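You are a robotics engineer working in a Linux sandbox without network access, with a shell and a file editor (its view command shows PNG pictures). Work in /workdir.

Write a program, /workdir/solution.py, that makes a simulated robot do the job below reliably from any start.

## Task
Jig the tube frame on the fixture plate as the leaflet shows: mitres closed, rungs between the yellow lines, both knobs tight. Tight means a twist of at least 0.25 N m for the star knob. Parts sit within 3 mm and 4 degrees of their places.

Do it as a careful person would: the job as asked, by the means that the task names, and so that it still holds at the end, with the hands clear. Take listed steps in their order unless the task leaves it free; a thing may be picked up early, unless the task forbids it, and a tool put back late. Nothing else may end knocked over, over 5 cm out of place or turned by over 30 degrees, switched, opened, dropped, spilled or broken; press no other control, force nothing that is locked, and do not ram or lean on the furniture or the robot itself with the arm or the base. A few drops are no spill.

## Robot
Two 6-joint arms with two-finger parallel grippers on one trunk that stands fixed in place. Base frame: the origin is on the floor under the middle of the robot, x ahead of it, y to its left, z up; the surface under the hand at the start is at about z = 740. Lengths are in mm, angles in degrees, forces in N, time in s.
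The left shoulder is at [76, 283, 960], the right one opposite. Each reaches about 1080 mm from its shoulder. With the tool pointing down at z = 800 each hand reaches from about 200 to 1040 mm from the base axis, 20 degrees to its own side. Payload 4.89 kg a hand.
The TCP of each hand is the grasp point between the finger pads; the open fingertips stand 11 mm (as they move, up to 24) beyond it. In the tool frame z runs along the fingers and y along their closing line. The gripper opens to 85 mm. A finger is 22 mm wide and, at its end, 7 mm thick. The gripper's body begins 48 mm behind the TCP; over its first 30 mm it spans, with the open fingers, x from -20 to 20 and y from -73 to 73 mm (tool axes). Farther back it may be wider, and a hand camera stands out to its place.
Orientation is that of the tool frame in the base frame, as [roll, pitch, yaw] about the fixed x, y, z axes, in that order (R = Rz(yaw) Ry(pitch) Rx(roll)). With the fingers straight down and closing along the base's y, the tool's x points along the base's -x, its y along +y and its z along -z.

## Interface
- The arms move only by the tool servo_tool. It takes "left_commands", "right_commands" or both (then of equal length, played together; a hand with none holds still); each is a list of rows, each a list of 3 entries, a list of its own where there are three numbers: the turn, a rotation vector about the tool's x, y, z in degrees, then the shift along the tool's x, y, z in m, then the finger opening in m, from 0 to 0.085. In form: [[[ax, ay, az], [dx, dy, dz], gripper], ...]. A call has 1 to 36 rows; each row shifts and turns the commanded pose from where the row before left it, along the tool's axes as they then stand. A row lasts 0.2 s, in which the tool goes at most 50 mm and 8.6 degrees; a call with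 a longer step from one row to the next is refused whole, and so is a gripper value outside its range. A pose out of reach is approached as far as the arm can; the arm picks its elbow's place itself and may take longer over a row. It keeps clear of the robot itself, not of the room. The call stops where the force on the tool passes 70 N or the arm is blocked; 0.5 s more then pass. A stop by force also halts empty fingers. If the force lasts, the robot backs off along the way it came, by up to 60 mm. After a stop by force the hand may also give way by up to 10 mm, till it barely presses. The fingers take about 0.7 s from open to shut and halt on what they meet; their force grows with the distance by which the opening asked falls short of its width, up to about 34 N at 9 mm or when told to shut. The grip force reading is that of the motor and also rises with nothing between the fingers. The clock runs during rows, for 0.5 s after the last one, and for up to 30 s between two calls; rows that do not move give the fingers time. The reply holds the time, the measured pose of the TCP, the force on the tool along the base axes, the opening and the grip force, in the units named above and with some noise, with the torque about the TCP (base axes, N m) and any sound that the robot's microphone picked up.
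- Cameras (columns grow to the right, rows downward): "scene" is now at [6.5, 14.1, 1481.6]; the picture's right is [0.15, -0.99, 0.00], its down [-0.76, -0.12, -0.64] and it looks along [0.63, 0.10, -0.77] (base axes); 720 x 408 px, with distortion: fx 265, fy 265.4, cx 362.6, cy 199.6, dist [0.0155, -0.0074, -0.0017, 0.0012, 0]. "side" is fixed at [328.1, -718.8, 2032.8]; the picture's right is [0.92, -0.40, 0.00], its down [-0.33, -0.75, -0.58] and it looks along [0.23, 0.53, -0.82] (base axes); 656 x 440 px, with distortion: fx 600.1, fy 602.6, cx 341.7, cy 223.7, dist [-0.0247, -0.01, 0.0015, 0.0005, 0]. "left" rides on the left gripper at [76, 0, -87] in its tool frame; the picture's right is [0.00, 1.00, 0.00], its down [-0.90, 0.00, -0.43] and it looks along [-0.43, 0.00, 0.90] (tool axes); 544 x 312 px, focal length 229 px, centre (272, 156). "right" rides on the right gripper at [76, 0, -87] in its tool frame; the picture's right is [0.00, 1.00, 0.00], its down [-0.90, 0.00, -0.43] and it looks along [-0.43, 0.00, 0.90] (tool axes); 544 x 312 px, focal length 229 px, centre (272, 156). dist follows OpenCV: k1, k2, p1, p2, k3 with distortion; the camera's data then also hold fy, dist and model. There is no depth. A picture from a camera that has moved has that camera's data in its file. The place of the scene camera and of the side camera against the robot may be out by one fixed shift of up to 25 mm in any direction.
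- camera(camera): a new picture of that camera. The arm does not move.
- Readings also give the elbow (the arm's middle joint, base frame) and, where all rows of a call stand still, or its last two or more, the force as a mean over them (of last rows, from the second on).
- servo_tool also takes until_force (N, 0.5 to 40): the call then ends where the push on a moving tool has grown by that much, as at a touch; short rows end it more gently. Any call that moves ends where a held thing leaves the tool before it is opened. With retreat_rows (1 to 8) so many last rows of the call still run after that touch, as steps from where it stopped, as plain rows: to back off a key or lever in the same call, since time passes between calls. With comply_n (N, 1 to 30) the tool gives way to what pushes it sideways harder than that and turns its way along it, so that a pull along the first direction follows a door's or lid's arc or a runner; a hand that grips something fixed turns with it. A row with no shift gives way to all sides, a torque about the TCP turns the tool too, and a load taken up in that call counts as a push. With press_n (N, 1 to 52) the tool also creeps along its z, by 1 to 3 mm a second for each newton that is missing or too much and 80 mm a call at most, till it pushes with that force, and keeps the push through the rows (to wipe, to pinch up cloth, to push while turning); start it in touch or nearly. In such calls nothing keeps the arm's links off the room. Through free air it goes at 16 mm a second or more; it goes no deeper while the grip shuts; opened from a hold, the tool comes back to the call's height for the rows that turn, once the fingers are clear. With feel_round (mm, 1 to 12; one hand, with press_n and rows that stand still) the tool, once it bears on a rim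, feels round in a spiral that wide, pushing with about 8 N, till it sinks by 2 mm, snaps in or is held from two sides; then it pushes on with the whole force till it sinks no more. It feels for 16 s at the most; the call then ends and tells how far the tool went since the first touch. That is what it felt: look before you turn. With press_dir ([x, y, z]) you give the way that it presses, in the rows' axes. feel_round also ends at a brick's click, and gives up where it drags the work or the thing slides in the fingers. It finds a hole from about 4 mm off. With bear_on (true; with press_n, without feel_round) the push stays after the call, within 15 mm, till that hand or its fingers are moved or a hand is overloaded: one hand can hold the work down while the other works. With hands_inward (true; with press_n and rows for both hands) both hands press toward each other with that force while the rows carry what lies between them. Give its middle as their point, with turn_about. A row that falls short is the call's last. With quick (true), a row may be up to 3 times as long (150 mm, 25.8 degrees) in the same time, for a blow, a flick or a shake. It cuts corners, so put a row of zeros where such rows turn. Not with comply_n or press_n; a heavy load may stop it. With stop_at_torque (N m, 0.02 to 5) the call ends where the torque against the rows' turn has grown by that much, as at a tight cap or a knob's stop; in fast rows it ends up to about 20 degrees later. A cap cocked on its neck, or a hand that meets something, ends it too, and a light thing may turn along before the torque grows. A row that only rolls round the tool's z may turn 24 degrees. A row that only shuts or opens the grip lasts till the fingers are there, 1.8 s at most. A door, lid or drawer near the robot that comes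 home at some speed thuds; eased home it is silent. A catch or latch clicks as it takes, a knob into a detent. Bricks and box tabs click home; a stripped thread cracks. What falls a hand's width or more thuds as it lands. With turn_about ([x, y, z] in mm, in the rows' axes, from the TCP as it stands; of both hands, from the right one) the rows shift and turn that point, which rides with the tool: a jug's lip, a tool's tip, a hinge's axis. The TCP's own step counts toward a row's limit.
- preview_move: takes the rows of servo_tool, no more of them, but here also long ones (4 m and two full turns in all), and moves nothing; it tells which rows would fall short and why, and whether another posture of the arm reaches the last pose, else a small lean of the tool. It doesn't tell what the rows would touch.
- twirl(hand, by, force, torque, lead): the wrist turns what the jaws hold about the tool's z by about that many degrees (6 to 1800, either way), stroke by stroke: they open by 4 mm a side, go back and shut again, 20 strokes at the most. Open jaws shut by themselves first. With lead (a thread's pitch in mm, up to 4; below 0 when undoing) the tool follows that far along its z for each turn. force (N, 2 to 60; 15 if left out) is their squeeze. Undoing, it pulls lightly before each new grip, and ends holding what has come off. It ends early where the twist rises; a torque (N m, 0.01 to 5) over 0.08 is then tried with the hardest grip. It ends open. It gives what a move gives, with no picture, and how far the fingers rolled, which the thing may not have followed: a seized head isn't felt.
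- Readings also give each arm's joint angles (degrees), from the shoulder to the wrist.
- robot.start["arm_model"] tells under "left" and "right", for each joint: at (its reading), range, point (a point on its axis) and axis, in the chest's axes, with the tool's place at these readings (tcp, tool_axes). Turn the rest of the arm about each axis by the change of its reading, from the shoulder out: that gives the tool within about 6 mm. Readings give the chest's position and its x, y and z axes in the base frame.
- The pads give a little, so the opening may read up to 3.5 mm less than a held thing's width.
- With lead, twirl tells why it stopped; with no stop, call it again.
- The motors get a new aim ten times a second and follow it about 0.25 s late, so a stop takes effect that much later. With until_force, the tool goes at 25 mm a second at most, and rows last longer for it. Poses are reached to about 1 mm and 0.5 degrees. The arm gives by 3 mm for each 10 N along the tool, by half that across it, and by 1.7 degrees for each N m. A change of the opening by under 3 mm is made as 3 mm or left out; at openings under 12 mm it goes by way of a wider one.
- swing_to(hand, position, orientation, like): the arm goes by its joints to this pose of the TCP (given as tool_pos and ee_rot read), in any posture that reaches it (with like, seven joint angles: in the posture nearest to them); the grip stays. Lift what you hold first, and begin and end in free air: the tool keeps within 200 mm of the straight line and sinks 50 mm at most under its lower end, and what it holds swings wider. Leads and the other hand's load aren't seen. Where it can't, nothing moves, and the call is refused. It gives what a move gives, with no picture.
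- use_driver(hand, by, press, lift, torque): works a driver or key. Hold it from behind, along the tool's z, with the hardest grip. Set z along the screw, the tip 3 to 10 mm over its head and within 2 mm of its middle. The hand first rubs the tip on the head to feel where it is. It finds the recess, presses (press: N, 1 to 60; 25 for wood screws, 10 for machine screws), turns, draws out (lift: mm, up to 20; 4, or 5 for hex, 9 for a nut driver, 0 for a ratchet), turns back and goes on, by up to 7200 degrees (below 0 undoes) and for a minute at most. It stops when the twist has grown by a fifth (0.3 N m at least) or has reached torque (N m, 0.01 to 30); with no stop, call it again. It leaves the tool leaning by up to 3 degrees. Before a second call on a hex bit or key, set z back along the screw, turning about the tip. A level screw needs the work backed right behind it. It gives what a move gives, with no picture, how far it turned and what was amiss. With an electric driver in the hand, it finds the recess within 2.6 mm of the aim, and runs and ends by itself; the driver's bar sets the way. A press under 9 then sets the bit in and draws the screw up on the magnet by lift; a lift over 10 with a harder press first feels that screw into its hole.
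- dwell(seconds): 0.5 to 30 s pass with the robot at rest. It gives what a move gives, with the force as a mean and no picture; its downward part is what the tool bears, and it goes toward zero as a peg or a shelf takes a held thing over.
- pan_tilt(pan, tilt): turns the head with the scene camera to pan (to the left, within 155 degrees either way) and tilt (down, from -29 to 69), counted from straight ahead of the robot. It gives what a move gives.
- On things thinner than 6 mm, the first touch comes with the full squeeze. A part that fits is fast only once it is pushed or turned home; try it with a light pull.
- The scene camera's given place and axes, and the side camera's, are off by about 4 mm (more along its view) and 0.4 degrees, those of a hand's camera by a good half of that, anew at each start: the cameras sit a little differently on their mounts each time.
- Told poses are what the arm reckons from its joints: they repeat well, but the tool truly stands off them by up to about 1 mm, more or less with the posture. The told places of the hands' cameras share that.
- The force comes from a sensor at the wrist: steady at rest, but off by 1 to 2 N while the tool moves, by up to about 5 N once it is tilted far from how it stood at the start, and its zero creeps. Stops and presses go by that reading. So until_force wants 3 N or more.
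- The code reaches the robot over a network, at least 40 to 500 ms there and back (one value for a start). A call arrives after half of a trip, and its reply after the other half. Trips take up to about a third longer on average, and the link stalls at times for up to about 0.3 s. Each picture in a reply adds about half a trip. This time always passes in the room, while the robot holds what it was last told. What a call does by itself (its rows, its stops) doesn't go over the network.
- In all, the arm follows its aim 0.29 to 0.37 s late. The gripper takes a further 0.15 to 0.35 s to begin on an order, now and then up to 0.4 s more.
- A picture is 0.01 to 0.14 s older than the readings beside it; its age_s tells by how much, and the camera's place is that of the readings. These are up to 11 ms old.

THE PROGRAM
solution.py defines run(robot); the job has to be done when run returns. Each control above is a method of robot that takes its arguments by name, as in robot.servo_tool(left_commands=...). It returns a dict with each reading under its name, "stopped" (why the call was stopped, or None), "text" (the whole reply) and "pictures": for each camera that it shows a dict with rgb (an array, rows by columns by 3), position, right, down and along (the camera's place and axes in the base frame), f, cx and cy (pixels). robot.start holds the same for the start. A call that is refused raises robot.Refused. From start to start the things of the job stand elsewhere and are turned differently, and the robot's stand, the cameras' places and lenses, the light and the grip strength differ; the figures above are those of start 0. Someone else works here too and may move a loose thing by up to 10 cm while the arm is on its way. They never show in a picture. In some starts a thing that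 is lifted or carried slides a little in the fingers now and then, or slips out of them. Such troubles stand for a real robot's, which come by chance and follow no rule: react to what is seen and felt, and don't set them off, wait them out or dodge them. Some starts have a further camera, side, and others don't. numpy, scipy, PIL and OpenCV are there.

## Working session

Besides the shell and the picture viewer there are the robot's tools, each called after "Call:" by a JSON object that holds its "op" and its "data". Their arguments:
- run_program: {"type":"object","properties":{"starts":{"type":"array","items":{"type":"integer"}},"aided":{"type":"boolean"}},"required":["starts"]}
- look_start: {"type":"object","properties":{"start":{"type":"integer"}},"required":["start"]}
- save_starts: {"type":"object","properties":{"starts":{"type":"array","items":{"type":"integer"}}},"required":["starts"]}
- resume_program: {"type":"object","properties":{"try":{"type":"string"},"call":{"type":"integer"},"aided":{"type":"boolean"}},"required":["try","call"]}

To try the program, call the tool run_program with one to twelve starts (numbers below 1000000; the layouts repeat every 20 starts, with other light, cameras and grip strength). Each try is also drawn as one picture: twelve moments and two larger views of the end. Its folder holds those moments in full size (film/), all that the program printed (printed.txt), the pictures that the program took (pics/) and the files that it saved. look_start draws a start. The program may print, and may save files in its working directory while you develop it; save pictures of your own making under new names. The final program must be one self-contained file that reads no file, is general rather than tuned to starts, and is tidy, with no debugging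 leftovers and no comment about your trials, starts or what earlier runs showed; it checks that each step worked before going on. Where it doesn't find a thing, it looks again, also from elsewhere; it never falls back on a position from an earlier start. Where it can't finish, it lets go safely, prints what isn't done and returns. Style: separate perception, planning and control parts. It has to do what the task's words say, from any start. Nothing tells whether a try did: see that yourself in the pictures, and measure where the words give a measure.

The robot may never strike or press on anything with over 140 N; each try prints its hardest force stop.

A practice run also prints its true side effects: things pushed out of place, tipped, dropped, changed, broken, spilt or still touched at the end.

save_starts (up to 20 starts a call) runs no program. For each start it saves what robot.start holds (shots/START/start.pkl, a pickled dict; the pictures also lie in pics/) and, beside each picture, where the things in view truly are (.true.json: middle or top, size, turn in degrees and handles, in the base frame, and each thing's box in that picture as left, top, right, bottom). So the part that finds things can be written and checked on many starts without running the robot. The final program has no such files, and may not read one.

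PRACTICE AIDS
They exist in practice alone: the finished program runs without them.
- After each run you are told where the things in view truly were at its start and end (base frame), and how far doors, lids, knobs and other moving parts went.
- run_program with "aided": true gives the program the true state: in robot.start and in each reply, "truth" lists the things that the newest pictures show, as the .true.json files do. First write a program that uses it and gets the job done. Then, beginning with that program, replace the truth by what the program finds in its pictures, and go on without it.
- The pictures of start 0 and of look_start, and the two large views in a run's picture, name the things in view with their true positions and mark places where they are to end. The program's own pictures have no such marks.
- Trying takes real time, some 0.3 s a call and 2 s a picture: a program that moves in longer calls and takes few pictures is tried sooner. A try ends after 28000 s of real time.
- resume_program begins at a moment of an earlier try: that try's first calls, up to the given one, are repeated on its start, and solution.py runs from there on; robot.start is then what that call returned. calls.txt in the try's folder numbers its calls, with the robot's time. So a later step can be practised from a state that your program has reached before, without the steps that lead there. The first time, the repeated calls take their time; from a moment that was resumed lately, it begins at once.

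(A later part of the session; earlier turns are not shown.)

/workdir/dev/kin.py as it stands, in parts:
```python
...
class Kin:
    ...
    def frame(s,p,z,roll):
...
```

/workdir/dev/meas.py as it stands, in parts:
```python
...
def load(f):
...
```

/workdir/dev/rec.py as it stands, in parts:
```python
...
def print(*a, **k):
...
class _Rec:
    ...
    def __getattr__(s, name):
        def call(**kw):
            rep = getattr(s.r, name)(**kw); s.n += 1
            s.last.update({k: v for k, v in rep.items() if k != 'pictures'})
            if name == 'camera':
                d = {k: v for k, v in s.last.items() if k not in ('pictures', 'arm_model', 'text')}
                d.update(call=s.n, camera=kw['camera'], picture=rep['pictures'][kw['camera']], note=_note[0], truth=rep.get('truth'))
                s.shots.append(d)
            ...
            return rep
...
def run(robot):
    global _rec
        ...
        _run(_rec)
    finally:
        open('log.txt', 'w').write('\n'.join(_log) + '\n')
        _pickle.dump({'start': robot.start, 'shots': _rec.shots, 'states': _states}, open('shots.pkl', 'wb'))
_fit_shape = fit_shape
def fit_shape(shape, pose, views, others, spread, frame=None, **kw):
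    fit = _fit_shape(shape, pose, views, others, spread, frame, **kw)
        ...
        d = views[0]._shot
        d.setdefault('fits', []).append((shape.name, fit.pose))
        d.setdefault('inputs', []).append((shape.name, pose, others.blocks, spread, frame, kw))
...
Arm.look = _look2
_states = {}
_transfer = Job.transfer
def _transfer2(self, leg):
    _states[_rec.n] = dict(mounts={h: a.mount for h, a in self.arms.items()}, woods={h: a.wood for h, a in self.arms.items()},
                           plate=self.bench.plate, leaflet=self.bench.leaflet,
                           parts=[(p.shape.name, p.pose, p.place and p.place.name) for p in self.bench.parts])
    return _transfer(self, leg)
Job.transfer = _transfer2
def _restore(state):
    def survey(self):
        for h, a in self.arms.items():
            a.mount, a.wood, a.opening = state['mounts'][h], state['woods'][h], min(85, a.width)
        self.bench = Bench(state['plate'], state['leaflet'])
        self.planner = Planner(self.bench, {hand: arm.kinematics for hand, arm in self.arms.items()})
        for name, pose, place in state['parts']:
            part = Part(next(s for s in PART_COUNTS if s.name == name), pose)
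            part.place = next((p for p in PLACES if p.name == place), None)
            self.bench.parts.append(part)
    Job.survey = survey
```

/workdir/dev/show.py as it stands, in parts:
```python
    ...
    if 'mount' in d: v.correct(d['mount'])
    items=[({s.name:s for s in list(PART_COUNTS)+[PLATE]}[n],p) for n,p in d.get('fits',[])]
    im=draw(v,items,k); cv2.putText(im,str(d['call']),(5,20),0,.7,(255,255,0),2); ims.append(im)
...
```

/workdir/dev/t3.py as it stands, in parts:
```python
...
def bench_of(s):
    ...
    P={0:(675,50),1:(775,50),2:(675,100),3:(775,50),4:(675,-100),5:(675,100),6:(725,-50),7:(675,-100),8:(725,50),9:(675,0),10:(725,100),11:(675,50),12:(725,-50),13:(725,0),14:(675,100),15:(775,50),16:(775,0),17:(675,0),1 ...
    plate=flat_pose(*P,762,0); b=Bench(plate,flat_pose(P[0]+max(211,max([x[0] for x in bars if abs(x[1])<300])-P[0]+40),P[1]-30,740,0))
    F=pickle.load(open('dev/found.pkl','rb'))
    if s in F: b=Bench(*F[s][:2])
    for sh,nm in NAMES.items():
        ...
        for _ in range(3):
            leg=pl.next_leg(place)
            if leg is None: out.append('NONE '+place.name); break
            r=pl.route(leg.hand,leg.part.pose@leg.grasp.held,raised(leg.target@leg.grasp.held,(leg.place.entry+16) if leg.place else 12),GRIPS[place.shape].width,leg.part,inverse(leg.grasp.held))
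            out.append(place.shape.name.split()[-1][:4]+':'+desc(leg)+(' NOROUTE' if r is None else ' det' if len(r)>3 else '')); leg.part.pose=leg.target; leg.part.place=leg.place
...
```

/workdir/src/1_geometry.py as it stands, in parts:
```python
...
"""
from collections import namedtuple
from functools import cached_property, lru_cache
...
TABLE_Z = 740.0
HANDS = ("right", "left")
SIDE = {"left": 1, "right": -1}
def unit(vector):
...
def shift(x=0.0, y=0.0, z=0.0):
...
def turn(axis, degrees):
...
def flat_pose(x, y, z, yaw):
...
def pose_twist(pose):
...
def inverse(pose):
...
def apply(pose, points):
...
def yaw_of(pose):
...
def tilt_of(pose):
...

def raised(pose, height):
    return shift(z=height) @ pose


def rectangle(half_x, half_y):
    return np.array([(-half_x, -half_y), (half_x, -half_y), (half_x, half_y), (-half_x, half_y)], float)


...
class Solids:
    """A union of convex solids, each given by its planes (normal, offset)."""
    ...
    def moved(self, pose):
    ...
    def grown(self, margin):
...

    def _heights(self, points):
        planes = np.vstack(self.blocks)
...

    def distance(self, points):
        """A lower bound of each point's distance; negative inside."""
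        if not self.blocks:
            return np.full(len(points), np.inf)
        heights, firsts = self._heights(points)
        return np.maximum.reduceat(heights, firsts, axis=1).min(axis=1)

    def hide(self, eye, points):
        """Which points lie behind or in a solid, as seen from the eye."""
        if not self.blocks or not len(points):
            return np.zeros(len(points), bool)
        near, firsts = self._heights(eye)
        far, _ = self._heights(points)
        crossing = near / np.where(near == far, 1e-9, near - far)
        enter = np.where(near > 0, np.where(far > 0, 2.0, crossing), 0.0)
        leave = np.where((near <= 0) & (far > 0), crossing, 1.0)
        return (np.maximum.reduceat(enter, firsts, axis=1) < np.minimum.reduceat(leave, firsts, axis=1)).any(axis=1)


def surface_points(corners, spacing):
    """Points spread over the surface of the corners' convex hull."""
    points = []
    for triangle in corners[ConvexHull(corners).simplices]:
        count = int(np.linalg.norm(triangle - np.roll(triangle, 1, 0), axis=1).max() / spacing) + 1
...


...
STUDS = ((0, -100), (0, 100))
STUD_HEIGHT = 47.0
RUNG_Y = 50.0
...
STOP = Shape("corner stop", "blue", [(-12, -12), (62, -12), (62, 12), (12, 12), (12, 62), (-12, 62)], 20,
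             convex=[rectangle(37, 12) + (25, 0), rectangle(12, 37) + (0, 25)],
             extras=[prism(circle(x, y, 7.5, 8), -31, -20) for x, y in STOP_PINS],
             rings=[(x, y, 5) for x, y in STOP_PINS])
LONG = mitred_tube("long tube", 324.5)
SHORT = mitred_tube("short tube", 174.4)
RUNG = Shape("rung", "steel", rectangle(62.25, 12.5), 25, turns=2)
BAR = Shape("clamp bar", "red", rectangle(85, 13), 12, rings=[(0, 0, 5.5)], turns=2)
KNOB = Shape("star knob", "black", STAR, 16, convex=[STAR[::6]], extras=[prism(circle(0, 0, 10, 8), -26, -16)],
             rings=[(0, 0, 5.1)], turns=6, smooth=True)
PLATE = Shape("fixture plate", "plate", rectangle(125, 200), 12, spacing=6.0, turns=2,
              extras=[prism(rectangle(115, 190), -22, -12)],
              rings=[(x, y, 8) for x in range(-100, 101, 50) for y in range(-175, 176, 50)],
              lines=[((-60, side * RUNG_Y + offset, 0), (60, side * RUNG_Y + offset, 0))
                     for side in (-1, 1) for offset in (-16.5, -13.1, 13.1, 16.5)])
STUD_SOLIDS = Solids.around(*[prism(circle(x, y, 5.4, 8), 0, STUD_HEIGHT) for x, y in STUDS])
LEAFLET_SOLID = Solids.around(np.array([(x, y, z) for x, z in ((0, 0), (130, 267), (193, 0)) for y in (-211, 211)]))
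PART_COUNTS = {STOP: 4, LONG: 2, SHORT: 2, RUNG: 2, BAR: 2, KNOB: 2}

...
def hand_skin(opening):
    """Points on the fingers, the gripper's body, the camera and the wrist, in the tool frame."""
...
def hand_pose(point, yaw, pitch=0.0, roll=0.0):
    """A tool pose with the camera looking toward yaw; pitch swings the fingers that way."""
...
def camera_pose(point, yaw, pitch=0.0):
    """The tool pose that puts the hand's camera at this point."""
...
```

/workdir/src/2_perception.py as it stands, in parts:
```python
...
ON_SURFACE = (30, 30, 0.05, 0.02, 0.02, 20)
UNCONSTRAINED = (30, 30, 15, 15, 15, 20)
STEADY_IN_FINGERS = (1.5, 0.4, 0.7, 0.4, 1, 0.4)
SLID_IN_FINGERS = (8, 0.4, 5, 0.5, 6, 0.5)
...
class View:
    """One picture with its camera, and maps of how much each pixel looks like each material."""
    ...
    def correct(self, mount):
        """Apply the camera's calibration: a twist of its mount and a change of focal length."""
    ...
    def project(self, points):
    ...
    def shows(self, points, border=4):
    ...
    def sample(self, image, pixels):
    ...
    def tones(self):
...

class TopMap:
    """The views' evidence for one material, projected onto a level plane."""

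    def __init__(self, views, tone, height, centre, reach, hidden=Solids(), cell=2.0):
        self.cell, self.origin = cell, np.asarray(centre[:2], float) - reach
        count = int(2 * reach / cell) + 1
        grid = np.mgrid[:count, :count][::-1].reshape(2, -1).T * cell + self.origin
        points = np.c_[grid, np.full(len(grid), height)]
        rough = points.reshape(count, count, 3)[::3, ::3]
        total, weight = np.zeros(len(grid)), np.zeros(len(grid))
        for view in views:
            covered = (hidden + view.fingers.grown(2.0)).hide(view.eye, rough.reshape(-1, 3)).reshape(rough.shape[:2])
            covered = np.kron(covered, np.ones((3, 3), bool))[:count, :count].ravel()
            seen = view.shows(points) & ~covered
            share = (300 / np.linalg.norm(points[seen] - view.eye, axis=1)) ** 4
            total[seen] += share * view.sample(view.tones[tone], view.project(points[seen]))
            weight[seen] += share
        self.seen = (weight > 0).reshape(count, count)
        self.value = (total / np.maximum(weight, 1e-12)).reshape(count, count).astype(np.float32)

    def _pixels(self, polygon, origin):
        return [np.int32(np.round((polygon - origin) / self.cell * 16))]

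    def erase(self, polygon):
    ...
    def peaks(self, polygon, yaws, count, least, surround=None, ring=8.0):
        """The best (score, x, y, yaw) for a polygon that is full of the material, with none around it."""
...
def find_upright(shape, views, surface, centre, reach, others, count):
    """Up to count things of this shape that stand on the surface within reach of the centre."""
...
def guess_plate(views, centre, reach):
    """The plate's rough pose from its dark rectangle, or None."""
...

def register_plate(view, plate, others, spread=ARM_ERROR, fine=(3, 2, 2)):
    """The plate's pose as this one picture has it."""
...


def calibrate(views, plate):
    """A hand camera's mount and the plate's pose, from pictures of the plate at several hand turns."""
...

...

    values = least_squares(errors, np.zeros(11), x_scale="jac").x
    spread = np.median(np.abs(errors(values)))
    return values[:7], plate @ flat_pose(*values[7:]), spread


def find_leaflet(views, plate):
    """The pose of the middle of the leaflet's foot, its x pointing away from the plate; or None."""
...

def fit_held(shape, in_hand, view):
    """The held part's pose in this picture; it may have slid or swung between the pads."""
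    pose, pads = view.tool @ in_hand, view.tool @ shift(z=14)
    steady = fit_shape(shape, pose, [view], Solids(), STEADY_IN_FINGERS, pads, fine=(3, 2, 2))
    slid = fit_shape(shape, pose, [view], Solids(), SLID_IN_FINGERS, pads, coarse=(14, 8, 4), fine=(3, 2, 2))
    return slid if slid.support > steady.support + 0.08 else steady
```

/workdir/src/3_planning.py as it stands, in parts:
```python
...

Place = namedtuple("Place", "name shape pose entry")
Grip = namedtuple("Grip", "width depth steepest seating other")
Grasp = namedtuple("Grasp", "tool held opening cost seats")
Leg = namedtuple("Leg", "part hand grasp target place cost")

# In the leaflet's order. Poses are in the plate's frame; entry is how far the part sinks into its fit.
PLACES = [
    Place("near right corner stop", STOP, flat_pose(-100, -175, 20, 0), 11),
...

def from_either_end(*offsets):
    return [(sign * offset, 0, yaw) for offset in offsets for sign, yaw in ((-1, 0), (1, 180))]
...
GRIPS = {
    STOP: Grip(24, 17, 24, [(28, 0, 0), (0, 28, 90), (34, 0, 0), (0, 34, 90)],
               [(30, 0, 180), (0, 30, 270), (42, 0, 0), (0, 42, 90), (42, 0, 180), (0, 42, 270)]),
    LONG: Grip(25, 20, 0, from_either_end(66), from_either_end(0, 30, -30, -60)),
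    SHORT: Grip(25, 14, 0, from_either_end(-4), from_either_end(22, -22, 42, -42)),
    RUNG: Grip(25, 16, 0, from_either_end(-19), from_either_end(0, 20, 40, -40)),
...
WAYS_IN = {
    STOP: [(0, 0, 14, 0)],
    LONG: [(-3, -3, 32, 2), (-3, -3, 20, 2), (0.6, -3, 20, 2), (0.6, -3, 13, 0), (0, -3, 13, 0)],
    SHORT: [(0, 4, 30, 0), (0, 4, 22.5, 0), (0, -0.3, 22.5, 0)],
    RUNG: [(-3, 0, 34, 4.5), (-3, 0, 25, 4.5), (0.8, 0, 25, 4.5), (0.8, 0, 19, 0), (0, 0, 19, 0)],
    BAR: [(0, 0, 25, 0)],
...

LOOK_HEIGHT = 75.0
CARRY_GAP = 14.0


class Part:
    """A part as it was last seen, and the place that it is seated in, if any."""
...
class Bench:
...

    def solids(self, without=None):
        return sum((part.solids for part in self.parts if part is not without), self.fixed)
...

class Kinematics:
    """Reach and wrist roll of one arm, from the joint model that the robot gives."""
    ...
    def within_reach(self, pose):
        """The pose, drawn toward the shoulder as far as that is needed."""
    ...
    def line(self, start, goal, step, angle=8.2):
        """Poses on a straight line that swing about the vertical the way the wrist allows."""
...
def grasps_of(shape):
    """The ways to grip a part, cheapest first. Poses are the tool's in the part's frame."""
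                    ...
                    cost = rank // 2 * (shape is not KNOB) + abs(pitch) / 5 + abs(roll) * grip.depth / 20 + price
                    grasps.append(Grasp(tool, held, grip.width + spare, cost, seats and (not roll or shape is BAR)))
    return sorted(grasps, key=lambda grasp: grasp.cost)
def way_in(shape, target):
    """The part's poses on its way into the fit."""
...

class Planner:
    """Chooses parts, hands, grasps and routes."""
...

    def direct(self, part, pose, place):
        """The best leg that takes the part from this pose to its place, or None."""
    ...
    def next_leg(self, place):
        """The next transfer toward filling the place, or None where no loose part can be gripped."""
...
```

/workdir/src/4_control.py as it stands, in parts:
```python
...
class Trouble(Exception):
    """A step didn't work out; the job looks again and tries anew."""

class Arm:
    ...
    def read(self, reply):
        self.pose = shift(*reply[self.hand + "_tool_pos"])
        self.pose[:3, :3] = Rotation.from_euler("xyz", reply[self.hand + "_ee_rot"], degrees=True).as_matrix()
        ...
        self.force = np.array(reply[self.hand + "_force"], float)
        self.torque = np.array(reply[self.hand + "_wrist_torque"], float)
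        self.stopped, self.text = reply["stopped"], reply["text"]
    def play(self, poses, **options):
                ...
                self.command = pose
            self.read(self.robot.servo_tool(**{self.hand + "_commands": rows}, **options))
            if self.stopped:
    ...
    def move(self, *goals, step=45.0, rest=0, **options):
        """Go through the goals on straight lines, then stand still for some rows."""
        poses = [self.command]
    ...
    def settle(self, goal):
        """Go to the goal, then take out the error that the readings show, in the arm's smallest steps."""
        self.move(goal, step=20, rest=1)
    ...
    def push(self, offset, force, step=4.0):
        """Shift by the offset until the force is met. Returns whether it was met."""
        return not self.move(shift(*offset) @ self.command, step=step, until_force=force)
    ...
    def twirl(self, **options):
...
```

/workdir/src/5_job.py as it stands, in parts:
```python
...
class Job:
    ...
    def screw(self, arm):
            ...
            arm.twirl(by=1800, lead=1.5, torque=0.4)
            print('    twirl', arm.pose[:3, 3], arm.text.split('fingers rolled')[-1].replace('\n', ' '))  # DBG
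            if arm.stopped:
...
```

```bash
cd /workdir && for k in confirm held0 held1 plate; do echo $k; grep -h "^    $k" runs/011_start[12356]/log.txt runs/01[0]_start0/log.txt | grep -o "s[01]\.[0-9]* w[01]\.[0-9]* n[0-9]*" | sort | head -14 | tr '\n' '|'; echo; done; grep -h "stop gap" runs/011_start[12356]/log.txt | awk '{print $3}' | sort -n | tr '\n' ' '
```

```text
confirm
s0.36 w0.00 n60|s0.51 w0.00 n146|s0.52 w0.00 n217|s0.62 w0.00 n116|s0.64 w0.00 n116|s0.65 w0.00 n116|s0.65 w0.00 n116|s0.65 w0.00 n146|s0.65 w0.22 n116|s0.67 w0.00 n116|s0.67 w0.00 n132|s0.69 w0.00 n217|s0.70 w0.00 n116|s0.72 w0.00 n63|
held0
s0.54 w0.00 n195|s0.71 w0.00 n192|s0.71 w0.33 n170|s0.73 w0.00 n191|s0.74 w0.00 n192|s0.74 w0.00 n192|s0.75 w0.00 n191|s0.75 w0.25 n150|s0.76 w0.00 n190|s0.76 w0.00 n192|s0.77 w0.00 n190|s0.77 w0.20 n66|s0.78 w0.00 n192|s0.79 w0.00 n191|
held1
s0.60 w0.20 n52|s0.63 w0.10 n171|s0.70 w0.08 n116|s0.71 w0.00 n192|s0.73 w0.25 n152|s0.75 w0.00 n191|s0.76 w0.00 n192|s0.77 w0.00 n191|s0.79 w0.00 n191|s0.79 w0.00 n192|s0.80 w0.00 n191|s0.80 w0.00 n192|s0.81 w0.00 n191|s0.81 w0.29 n113|
plate
s0.85 w0.00 n219|s0.86 w0.33 n297|s0.86 w0.45 n305|s0.90 w0.50 n207|s0.92 w0.80 n290|s0.94 w0.78 n311|s0.95 w0.75 n238|s0.95 w0.82 n372|s0.95 w0.83 n209|s0.96 w0.78 n181|s0.96 w0.80 n227|s0.96 w0.86 n374|s0.96 w0.88 n325|s0.96 w0.89 n355|
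-4.2 -1.3 -1.0 -0.8 -0.7 -0.7 -0.6 -0.6 -0.5 -0.5 -0.5 -0.5 -0.4 -0.4 -0.4 -0.4 -0.3 -0.3 -0.3 -0.3 -0.3 -0.2 -0.2 -0.2 -0.2 -0.1 -0.1 -0.1 -0.1 -0.1 -0.1 -0.1 -0.1 -0.1 -0.1 -0.1 -0.1 -0.1 -0.1 -0.1 0.0 0.0 0.0 0.0 0.0 0.0 0.1 0.2 0.2 0.2 0.2 0.2 0.2 0.2 0.3 0.3 0.3 0.4 0.8 1.2 6.1 7.7 8.8 9.0 9.0 9.1 9.3 9.3 9.4 9.5 9.6 12.5 24.3 grep: runs/01[0]_start0/log.txt: No such file or directory
grep: runs/01[0]_start0/log.txt: No such file or directory
grep: runs/01[0]_start0/log.txt: No such file or directory
grep: runs/01[0]_start0/log.txt: No such file or directory
```

```bash
cd /workdir && grep -h -B8 -A5 "stop gap \(12.5\|6.1\)" runs/011_start[12356]/log.txt | cut -c1-200; python3 - <<'E'
import json,glob
for s in range(20):
    for f in glob.glob(f'shots/{s}/pics/*.true.json'):
        t=[t for t in json.load(open(f))['things'] if 'leaflet' in t['name']]
        if t: print(s,t[0]); break
E
cat runs/011_start3/calls.txt | sed -n 270,277p; cp -r src src_v1
```

```text
    confirm [ 0.63  0.73 -0.15] s0.64 w0.00 n116
[216] right clamp bar: left direct cost 6.1 [955. 133. 746.]
    confirm [ 0.51 -0.11 -0.02] s1.00 w1.00 n107
    closed w26.8 [ 0.3 -0.6 -0.1] [ 0.09  0.02 -0.01] [ 0.19  0.29  0.33 -0.3  -0.14  0.18]
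    held0 [-0.02  0.25  2.63  0.   -0.12 -0.13] s0.75 w0.25 n150
    held1 [ 0.28  0.53  2.   -0.02 -0.24 -0.02] s0.73 w0.25 n152 w26.8 [ 0.6 -0.2 -1.6] [ 0.02  0.1  -0.02]
    plate [ 0.16  0.43  0.12  0.03 -0.01  0.01] s0.98 w0.95 n280
    settle [ 0.29 -0.26 -0.52] [ 0.21 -0.17  0.14]
    stop gap 12.5 [ 0.01 -0.61 12.52  0.11 -0.07 -0.14] [ 0.9 -0.2  0.2] [0.14 0.09 0.  ]
   [228] servo_tool stopped: stopped in row 2 (left hand): it sank and bears again, or is held from two sides; the commanded pose is now the measured one
    feel ['the left tool went since the first touch: [-0.2, -0.5, -13.0]', 'stopped in row 2 (left hand): it sank and bears again, or is held from two sides; the commanded pose is now the measured one
    stop gap -0.6 [ 0.59 -0.26 -0.58  0.61  0.03 -0.14] [ 0.3 -0.5  1.5] [ 0.1   0.04 -0.01]
    confirm [-0.2  -0.2  -0.29] s0.91 w0.56 n163
[232] left clamp bar: right stage cost 13.6 [932. -81. 746.]
--
    confirm [-1.45 -1.31 -0.09] s0.93 w0.67 n160
[228] left clamp bar: left direct cost 4.0 [913.  64. 746.]
    confirm [-0.02 -0.47 -0.27] s1.00 w1.00 n174
    closed w26.5 [0.2 0.1 0.4] [-0.02  0.1   0.03] [-0.42 -0.1  -0.75 -0.   -0.13  0.31]
    held0 [ 0.93  0.15  2.75 -0.01 -0.09 -0.23] s1.00 w1.00 n138
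    held1 [ 0.95  0.21  2.19 -0.03  0.58 -0.15] s0.99 w0.95 n138 w26.5 [ 1.7  0.  -2.1] [-0.01  0.24  0.01]
    plate [-0.54 -0.12  0.21 -0.06  0.02 -0.04] s0.99 w0.95 n245
    settle [ 0.66 -0.02 -0.76] [ 0.01 -0.06 -0.12] [-0.04  0.08  0.24] [ 0.01 -0.06 -0.12]
    stop gap 6.1 [-0.7  -0.1   6.05 -0.19 -0.16  0.12] [ 0.9  2.5 -3.4] [0.2  0.16 0.02]
   [242] servo_tool stopped: stopped in row 2 (left hand): it sank and bears again, or is held from two sides; the commanded pose is now the measured one
    feel ['the left tool went since the first touch: [-1.8, 0.9, -0.6]', 'stopped in row 2 (left hand): it sank and bears again, or is held from two sides; the commanded pose is now the measured one']
    stop gap 0.3 [ 0.73 -0.72  0.29  0.41  0.44  0.01] [ 1.3  0.1 -0.3] [ 0.01  0.12 -0.01]
    confirm [ 0.52 -0.31 -0.17] s0.93 w0.67 n166
[246] right star knob: right direct cost 0.0 [ 833. -333.  753.]
18 {'name': 'tube frame leaflet', 'centre': [1007.0, -66.0, 873.0], 'size': [420.0, 193.0, 265.0], 'yaw': -92.0, 'tilt': 0, 'foot_top_z': [740.0, 1005.0], 'box': [63, 165, 237, 367]}
270 545.0 s camera
271 546.5 s servo_tool
272 548.7 s servo_tool
273 550.9 s servo_tool
274 551.1 s camera
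275 552.9 s servo_tool
```

```bash
cd /workdir && python3 - <<'E'
import re
g=open('src/1_geometry.py').read()
old=g[g.index("    def _heights(self, points):"):g.index("def surface_points")]
new='''    def distance(self, points):
        """A lower bound of each point's distance; negative inside."""
        least = np.full(len(points), np.inf)
        for block in self.blocks:
            least = np.minimum(least, (block[:, :3] @ points.T + block[:, 3:]).max(axis=0))
        return least

    def hide(self, eye, points):
        """Which points lie behind or in a solid, as seen from the eye."""
        hidden = np.zeros(len(points), bool)
        for block in self.blocks:
            near, far = block[:, :3] @ eye[:, None] + block[:, 3:], block[:, :3] @ points.T + block[:, 3:]
            maybe = ~((near > 0) & (far > 0)).any(axis=0)
            if maybe.any():
                far = far[:, maybe]
                crossing = near / np.where(near == far, 1e-9, near - far)
                enter = np.where(near > 0, crossing, 0.0).max(axis=0)
                leave = np.where((near <= 0) & (far > 0), crossing, 1.0).min(axis=0)
                hidden[maybe] |= enter < leave
        return hidden


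'''
g=g.replace(old,new)
g=g.replace("from collections import namedtuple","from collections import Counter, namedtuple")
g=g.replace('''def raised(pose, height):
    return shift(z=height) @ pose
''','''def raised(pose, height):
    return shift(z=height) @ pose


def heading(yaw):
    return turn(Z, yaw)[:3, 0]
''')
open('src/1_geometry.py','w').write(g)
E
git -C /workdir status >/dev/null 2>&1 || true
cd src && mv 2_perception.py 3_perception.py && mv 3_planning.py 4_planning.py && mv 4_control.py 5_control.py && mv 5_job.py 6_job.py
cat > 2_bench.py <<'E'


# =============================================================================
# The bench: the places that the leaflet shows and what is known of the table
# =============================================================================

Place = namedtuple("Place", "name shape pose")

# In the leaflet's order, with poses in the plate's frame.
PLACES = [
    Place("near right corner stop", STOP, flat_pose(-100, -175, 20, 0)),
    Place("far right corner stop", STOP, flat_pose(100, -175, 20, 90)),
    Place("near left corner stop", STOP, flat_pose(-100, 175, 20, 270)),
    Place("far left corner stop", STOP, flat_pose(100, 175, 20, 180)),
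    Place("far long tube", LONG, flat_pose(75, 0, 25, -90)),
    Place("near long tube", LONG, flat_pose(-75, 0, 25, 90)),
    Place("right short tube", SHORT, flat_pose(0, -150, 25, 180)),
    Place("left short tube", SHORT, flat_pose(0, 150, 25, 0)),
    Place("right rung", RUNG, flat_pose(0, -RUNG_Y, 25, 0)),
    Place("left rung", RUNG, flat_pose(0, RUNG_Y, 25, 0)),
    Place("right clamp bar", BAR, flat_pose(*STUDS[0], 37, 0)),
    Place("left clamp bar", BAR, flat_pose(*STUDS[1], 37, 0)),
    Place("right star knob", KNOB, flat_pose(*STUDS[0], 63, 0)),
    Place("left star knob", KNOB, flat_pose(*STUDS[1], 63, 0))]

PLACE_MM, PLACE_DEGREES = 2.8, 3.5


class Part:
    """A part as it was last seen, and the place that it is seated in, if any."""

    def __init__(self, shape, pose):
        self.shape, self.pose, self.place = shape, pose, None

    @property
    def middle(self):
        return apply(self.pose, self.shape.middle)

    @property
    def solids(self):
        return self.shape.solids.moved(self.pose)

    @property
    def on_table(self):
        return tilt_of(self.pose) < 2 and abs(self.pose[2, 3] - self.shape.height - TABLE_Z) < 3


class Bench:
    """The plate, the leaflet and the parts."""

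    def __init__(self):
        self.plate, self.fixed, self.parts = None, Solids(), []

    def solids(self, without=None):
        return sum((part.solids for part in self.parts if part is not without), self.fixed)

    def clearance(self, points, without=None):
        """The least distance of the points from the things on the table."""
        low, high = points.min(axis=0), points.max(axis=0)
        least = self.fixed.distance(points).min()
        for part in self.parts:
            middle, reach = part.middle, part.shape.radius + 30
            if part is not without and (middle > low - reach).all() and (middle < high + reach).all():
                near = points[np.abs(points[:, 2] - middle[2]) < reach]
                least = min(least, part.solids.distance(near).min(initial=np.inf))
        return least

    def loose(self, shape):
        return [part for part in self.parts if part.shape is shape and part.place is None]

    def missing(self, shape):
        return sum(place.shape is shape for place in PLACES) - sum(part.shape is shape for part in self.parts)

    def open_places(self):
        return [place for place in PLACES if not any(part.place is place for part in self.parts)]

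    def targets(self, place):
        """The poses that fill the place; a symmetric part has several."""
        return [self.plate @ place.pose @ turn(Z, 360 * k / place.shape.turns) for k in range(place.shape.turns)]

    def misfit(self, pose, place):
        """How far a part with this pose is from the place, as mm and degrees."""
        middle = place.shape.middle
        errors = [inverse(target) @ pose for target in self.targets(place)]
        angle = min(np.linalg.norm(pose_twist(error)[3:]) for error in errors)
        return np.linalg.norm(apply(errors[0], middle) - middle), tilt_of(pose) if place.shape is KNOB else angle

    def fills(self, pose, place):
        distance, angle = self.misfit(pose, place)
        return distance < PLACE_MM and angle < PLACE_DEGREES

    def on_stud(self, part, place):
        """Whether the part is a knob that has started on this place's stud."""
        offset = (part.pose - self.targets(place)[0])[:3, 3]
        return part.shape is KNOB and np.hypot(*offset[:2]) < 3 and offset[2] < 14 and tilt_of(part.pose) < 6
E
cd .. && python3 - <<'E'
g=open('src/1_geometry.py').read()
g=g.replace("PART_COUNTS = {STOP: 4, LONG: 2, SHORT: 2, RUNG: 2, BAR: 2, KNOB: 2}","PART_SHAPES = (STOP, LONG, SHORT, RUNG, BAR, KNOB)")
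open('src/1_geometry.py','w').write(g.rstrip('\n')+'\n')
p=open('src/3_perception.py').read()
old=p[p.index("        count = int(2 * reach / cell) + 1"):p.index("    def _pixels(self")]
new='''        count = int(2 * reach / cell) + 1
        grid = np.mgrid[:count, :count][::-1].reshape(2, -1).T * cell + self.origin
        points = np.c_[grid, np.full(len(grid), height)]
        samples, lit = [], np.zeros(len(points), bool)
        for view in views:
            shown = np.flatnonzero(view.shows(points))
            samples.append((shown, view.sample(view.tones[tone], view.project(points[shown]))))
            lit[shown] |= samples[-1][1] > 0.2
        total, weight = np.zeros(len(points)), np.zeros(len(points))
        for view, (shown, values) in zip(views, samples):
            keep = lit[shown]
            keep[keep] = ~(hidden + view.fingers.grown(2.0)).hide(view.eye, points[shown[keep]])
            share = (300 / np.linalg.norm(points[shown[keep]] - view.eye, axis=1)) ** 4
            total[shown[keep]] += share * values[keep]
            weight[shown[keep]] += share
        self.value = (total / np.maximum(weight, 1e-12)).reshape(count, count).astype(np.float32)

'''
p=p.replace(old,new)
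p=p.replace('''class TopMap:''','''def refit(shape, pose, views, others, spread=ON_SURFACE):
    """The best fit near a pose, sought over short and over longer distances."""
    starts = [pose @ turn(Z, yaw) for yaw in ((0, 20, -20) if shape is KNOB else (0,))]
    fits = [fit_shape(shape, start, views, others, spread, coarse=coarse, fine=(3, 2, 2))
            for coarse in ((), (6, 3), (14, 8, 4)) for start in starts]
    best = max(fit.support for fit in fits)
    return next(fit for fit in fits if fit.support > best - 0.04)


def is_sure(shape, fit):
    """Whether a fit stands on enough edges; a tube also needs its ends, or it may lie anywhere along its line."""
    return fit.seen > 30 and fit.support > 0.62 and (shape.tone != "steel" or fit.weakest > 0.2)


class TopMap:''')
p=p[:p.index("\n\n\n\ndef fit_held")]+'''

def fit_held(shape, in_hand, view):
    """The held part's pose in this picture; it may have slid or swung between the pads."""
    pose, pads = view.tool @ in_hand, view.tool @ shift(z=14)
    steady = fit_shape(shape, pose, [view], Solids(), STEADY_IN_FINGERS, pads, fine=(3, 2, 2))
    slid = fit_shape(shape, pose, [view], Solids(), SLID_IN_FINGERS, pads, coarse=(14, 8, 4), fine=(3, 2, 2))
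    return slid if slid.support > steady.support + 0.08 else steady


def find_fallen(shape, views, centre, reach, others):
    """The best fit for a part that may lie on other things or lean against them; or None."""
    yaws = np.arange(0, 360 / shape.turns, np.clip(np.degrees(5 / shape.radius), 2, 10))
    middle, fits = shape.middle[:2], []
    for lift in range(0, 70, 11):
        height = TABLE_Z + shape.height + lift
        top = TopMap(views, shape.tone, height, centre, reach + shape.radius, others.grown(0.5))
        for _, x, y, yaw in top.peaks(shape.outline - middle, yaws, 2, 0.15):
            pose = flat_pose(x, y, height, yaw) @ shift(*-middle)
            fits.append(fit_shape(shape, pose, views, others, UNCONSTRAINED, coarse=(12, 8, 5, 3)))
    return max((fit for fit in fits if is_sure(shape, fit)), key=lambda fit: fit.support, default=None)


def fit_seated(bench, part, views):
    """A seated part's fit, leaving out the edges that butt against its neighbours."""
    return refit(part.shape, part.pose, views, bench.solids(part).grown(2.5), IN_PLACE)


def check_known_parts(bench, views):
    """Measure anew the parts that the views show, and forget those that have gone."""
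    for part in list(bench.parts):
        if not any(view.shows(part.middle[None], 30)[0] for view in views):
            continue
        fit = fit_seated(bench, part, views) if part.place else refit(part.shape, part.pose, views, bench.solids(part))
        print("     check", part.shape.name, part.middle.round(), pose_twist(inverse(part.pose) @ fit.pose), "s%.2f w%.2f n%d" % fit[1:])  # DBG
        if fit.seen > 30 and fit.support < (0.45 if part.place else 0.62):
            bench.parts.remove(part)
        elif is_sure(part.shape, fit):
            part.pose = fit.pose
            if part.place and not bench.fills(part.pose, part.place):
                part.place = None


def find_missing_parts(bench, views, centre, reach, fallen=True):
    """Add to the bench the missing parts that the views show within reach of the centre."""
    for shape in filter(bench.missing, PART_SHAPES):
        fits = find_upright(shape, views, TABLE_Z, centre, reach, bench.solids(), bench.missing(shape))
        bench.parts += [Part(shape, fit.pose) for fit in fits]
        print("  found", shape.name, [(apply(f.pose, shape.middle)[:2].round(), round(f.support, 2)) for f in fits])  # DBG
    for shape in filter(bench.missing, PART_SHAPES if fallen else ()):
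        fit = find_fallen(shape, views, centre, reach, bench.solids())
        if fit:
            part = Part(shape, fit.pose)
            if shape is not KNOB:
                part.place = next((place for place in bench.open_places()
                                   if place.shape is shape and bench.fills(fit.pose, place)), None)
            bench.parts.append(part)
            print("  fallen", shape.name, part.middle.round(1), "tilt %.1f" % tilt_of(fit.pose), "s%.2f w%.2f n%d" % fit[1:], part.place and part.place.name)  # DBG
'''
p=p.replace("UNCONSTRAINED = (30","IN_PLACE = (2, 2, 0.05, 0.02, 0.02, 10)\nUNCONSTRAINED = (30")
open('src/3_perception.py','w').write('\n\n'+p.lstrip('\n'))

q=open('src/4_planning.py').read()
q=q.replace('Place = namedtuple("Place", "name shape pose entry")\n','')
q=q[:q.index("\n# In the leaflet's order.")]+"Nudge = namedtuple(\"Nudge\", \"part hand tool opening offset\")\n\n\n"+q[q.index("def from_either_end"):]
q=q[:q.index("class Part:")]+q[q.index("class Kinematics:"):]
q=q.replace("seats and (not roll or shape is BAR)","seats and not roll")
q=q.replace('''LOOK_HEIGHT = 75.0
CARRY_GAP = 14.0
''','''# How far across its place a tube is pushed once it is down: a long one out against the stops, a short one in,
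# which closes its mitres.
SNUG = {LONG: 4.0, SHORT: -1.6}

LOOK_HEIGHT = 75.0
CARRY_GAP = 14.0
CARRY_DROOP = 0.1
''')
q=q[:q.index("class Planner:")]+'''def carried_skin(shape, in_hand):
    """Points on a held part in the tool frame, with room for its ends to droop."""
    lever = np.linalg.norm(shape.skin[:, :2] - inverse(in_hand)[:2, 3], axis=1)
    return apply(in_hand, np.vstack([shape.skin, shape.skin - np.outer(CARRY_DROOP * lever, Z)]))


class Planner:
    """Chooses parts, hands, grasps and routes."""

    def __init__(self, bench, kinematics):
        self.bench, self.kinematics = bench, kinematics
        self.failures = Counter()

    def note_failure(self, leg):
        self.failures[leg.part.shape, leg.hand, leg.grasp.held.tobytes()] += 1

    def strain(self, hand, tool):
        """A price for working near the arm's limits; None where the tool can't come down on this pose."""
        slack = min(self.kinematics[hand].slack(pose) for pose in (tool, raised(tool, LOOK_HEIGHT)))
        return None if slack < 0 else 3 * np.exp(-slack / 15)

    def has_room(self, tool, openings, part, margin):
        points = np.vstack([apply(tool, hand_skin(opening)) for opening in openings])
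        return points[:, 2].min() > TABLE_Z + 0.8 and self.bench.clearance(points, part) > margin

    def picks(self, part, pose, seating=False):
        """Each (cost, hand, grasp) that can take the part at this pose, with one opening for each hold."""
        width, taken = GRIPS[part.shape].width, set()
        for grasp in grasps_of(part.shape):
            tool = pose @ grasp.tool
            if id(grasp.tool) in taken or (seating and not grasp.seats):
                continue
            strains = {hand: self.strain(hand, tool) for hand in HANDS}
            if any(strain is not None for strain in strains.values()):
                if self.has_room(tool, (grasp.opening, width), part, 3.0):
                    taken.add(id(grasp.tool))
                    for hand, strain in strains.items():
                        if strain is not None:
                            failures = self.failures[part.shape, hand, grasp.held.tobytes()]
                            yield grasp.cost + strain + 2 * failures, hand, grasp

    def put_cost(self, part, hand, tool):
        """The price of letting the part go with the tool at this pose; None where that can't be done."""
        strain = self.strain(hand, tool)
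        if strain is not None and self.has_room(tool, (GRIPS[part.shape].width + 8,), part, 1.5):
            return strain
        return None

    def direct(self, part, pose, place):
        """The best leg that takes the part from this pose to its place, or None."""
        best = None
        for cost, hand, grasp in self.picks(part, pose, seating=True):
            if best and grasp.cost >= best.cost:
                break
            for target in self.bench.targets(place):
                extra = self.put_cost(part, hand, target @ grasp.held)
                if extra is not None and (best is None or cost + extra < best.cost):
                    best = Leg(part, hand, grasp, target, place, cost + extra)
        return best

    def free_spots(self, part):
        """Poses for the part on the free table before the plate, nearest to the middle first."""
        shape = part.shape
        for y in (0, -90, 90, -180, 180, -270, 270):
            middle = apply(self.bench.plate, (-215, 0, 0)) * (1, 0, 0) + (0, y, TABLE_Z + shape.height)
            for yaw in np.arange(0, 360 / shape.turns, 30):
                pose = flat_pose(*middle, yaw) @ shift(*-shape.middle[:2])
                if self.bench.clearance(apply(pose, shape.skin), part) > 22:
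                    yield pose

    def staged(self, part, place):
        """The best leg that sets the part down where a second leg can take it to its place, or None."""
        picks, best, tried = sorted(self.picks(part, part.pose), key=lambda pick: pick[0]), None, 0
        for spot in self.free_spots(part) if picks else ():
            onward = self.direct(part, spot, place)
            for cost, hand, grasp in picks if onward else ():
                if best and cost + onward.cost >= best.cost:
                    break
                extra = self.put_cost(part, hand, spot @ grasp.held)
                if extra is not None and (best is None or cost + extra + onward.cost < best.cost):
                    best = Leg(part, hand, grasp, spot, None, cost + extra + onward.cost)
            tried += best is not None
            if tried > 8:
                break
        return best

    def resting_spot(self, part, hand, in_hand):
        """A free spot where the hand can set down what it holds, or None."""
        return next((spot for spot in self.free_spots(part)
                     if self.put_cost(part, hand, raised(spot, 8) @ inverse(in_hand)) is not None), None)

    def pushers(self, part, yaw):
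        """Each (tool, opening) that stands just behind the part, ready to push it toward yaw."""
        skin, along, across = apply(part.pose, part.shape.skin), heading(yaw), heading(yaw + 90)
        back = (skin @ along).min()
        breadth = np.ptp(skin[skin @ along < back + 5] @ across)
        opening = int(np.clip(breadth - 30, 0, 70))
        for pitch, facing in product((0, 16, 32, 40), (yaw, yaw + 180)):
            tool = hand_pose(part.middle, facing, pitch)
            tool = raised(tool, skin[:, 2].min() + 3 - apply(tool, hand_skin(opening))[:, 2].min())
            for distance in range(int(part.middle @ along - back), 260, 3):
                behind = shift(*-distance * along) @ tool
                if part.solids.distance(apply(behind, hand_skin(opening))).min() > 5:
                    yield behind, opening
                    break

    def nudge(self, part):
        """A push along the table that brings the part to where it can be gripped, or None."""
        for distance, yaw in product((40, 80, 120, 160), yaw_of(part.pose) + np.arange(0, 360, 90)):
            moves = [shift(*step * heading(yaw)) for step in range(0, distance + 1, 20)]
            skin = apply(part.pose, part.shape.skin)
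            room = min(self.bench.clearance(skin, part) - 1, 8)
            if any(self.bench.clearance(apply(move, skin), part) < room for move in moves[1:]):
                continue
            if not any(cost < 12 for cost, _, _ in self.picks(part, moves[-1] @ part.pose)):
                continue
            for (tool, opening), hand in product(self.pushers(part, yaw), HANDS):
                if all(self.strain(hand, move @ tool) is not None and self.has_room(move @ tool, (opening,), part, 3.0)
                       for move in moves):
                    return Nudge(part, hand, tool, opening, (distance + 5) * heading(yaw))
        return None

    def next_step(self, place):
        """The next leg or nudge toward filling the place, or None. A fallen part is cleared first."""
        loose = self.bench.loose(place.shape)
        for parts in ([part for part in loose if not part.on_table], loose):
            for plan in (lambda part: self.direct(part, part.pose, place), lambda part: self.staged(part, place)):
                legs = [leg for leg in map(plan, parts) if leg]
                if legs:
                    return min(legs, key=lambda leg: leg.cost)
        return next(filter(None, map(self.nudge, loose)), None)

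    def route(self, hand, start, goal, opening, part=None, in_hand=None):
        """Waypoints that go up, across and down as low as is clear; None where there is no way."""
        kinematics = self.kinematics[hand]
        points = hand_skin(round(opening))
        if part is not None:
            points = np.vstack([points, carried_skin(part.shape, in_hand)])
        lowest = [apply(pose, points)[:, 2].min() for pose in (start, goal)]
        for detour, floor in product((0, 90, 200), TABLE_Z + np.array([45, 64, 86, 104, 150])):
            ends = [kinematics.within_reach(raised(pose, max(0, floor - low))) for pose, low in zip((start, goal), lowest)]
            drawn = [shift(*(detour * unit((kinematics.base - pose[:3, 3]) * (1, 1, 0)))) @ pose for pose in ends]
            corners = [ends[0], *drawn, ends[1]] if detour else ends
            poses = [pose for a, b in zip(corners, corners[1:]) for pose in kinematics.line(a, b, 20)]
            if all(kinematics.slack(pose) > -4 and self.bench.clearance(apply(pose, points), part) > CARRY_GAP
                   for pose in poses):
                return corners + [goal]
        return None
'''
open('src/4_planning.py','w').write('\n\n'+q.lstrip('\n'))
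E
cat > src/5_control.py <<'E'


# =============================================================================
# Control: one arm with its gripper and camera
# =============================================================================

MAX_ROWS = 36
FULL_OPENING = 85.0
KNOB_TORQUE = 0.45
KNOB_LEAD = 1.5


class Trouble(Exception):
    """A step didn't work out; the job looks again and tries anew."""


class Arm:
    """Moves one arm by absolute poses, and keeps its latest readings and what it holds."""

    def __init__(self, robot, hand):
        self.robot, self.hand = robot, hand
        self.kinematics = Kinematics(robot.start, hand)
        self.mount, self.wood = np.zeros(7), None
        self.part = self.in_hand = None
        self.opening = FULL_OPENING
        self._read(robot.start)
        self.command = self.pose

    def _read(self, reply):
        self.pose = shift(*reply[self.hand + "_tool_pos"])
        self.pose[:3, :3] = Rotation.from_euler("xyz", reply[self.hand + "_ee_rot"], degrees=True).as_matrix()
        self.width, self.stopped = reply[self.hand + "_width"], reply["stopped"]
        self.force, self.torque, self.text = np.array(reply[self.hand + "_force"]), np.array(reply[self.hand + "_wrist_torque"]), reply["text"]  # DBG
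        if self.stopped:
            self.command = self.pose
        if self.part:
            self.part.pose = self.pose @ self.in_hand
            if "left the tool" in (self.stopped or "") or self.width < GRIPS[self.part.shape].width - 8:
                name, self.part = self.part.shape.name, None
                raise Trouble(f"the {name} has left the fingers")

    def play(self, poses, **guard):
        """Send one row for each pose. Returns whether the guard ended them; any other stop is a trouble."""
        for first in range(0, len(poses), MAX_ROWS):
            rows, command = [], self.command
            for pose in poses[first:first + MAX_ROWS]:
                twist = pose_twist(inverse(command) @ pose).round(5)
                rows.append([twist[3:].tolist(), (twist[:3] / 1000).tolist(), self.opening / 1000])
                command = pose
            reply = self.robot.servo_tool(**{self.hand + "_commands": rows}, **guard)
            self.command = command
            self._read(reply)
            if self.stopped and not guard:
                raise Trouble(self.stopped)
            if self.stopped:
                return True
        return False

    def move(self, *goals, step=45.0, rest=0, **guard):
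        """Go through the goals on straight lines, then stand still for some rows."""
        poses = [self.command]
        for goal in goals:
            poses += self.kinematics.line(poses[-1], goal, step)
        return self.play(poses[1:] + poses[-1:] * rest, **guard)

    def settle(self, goal):
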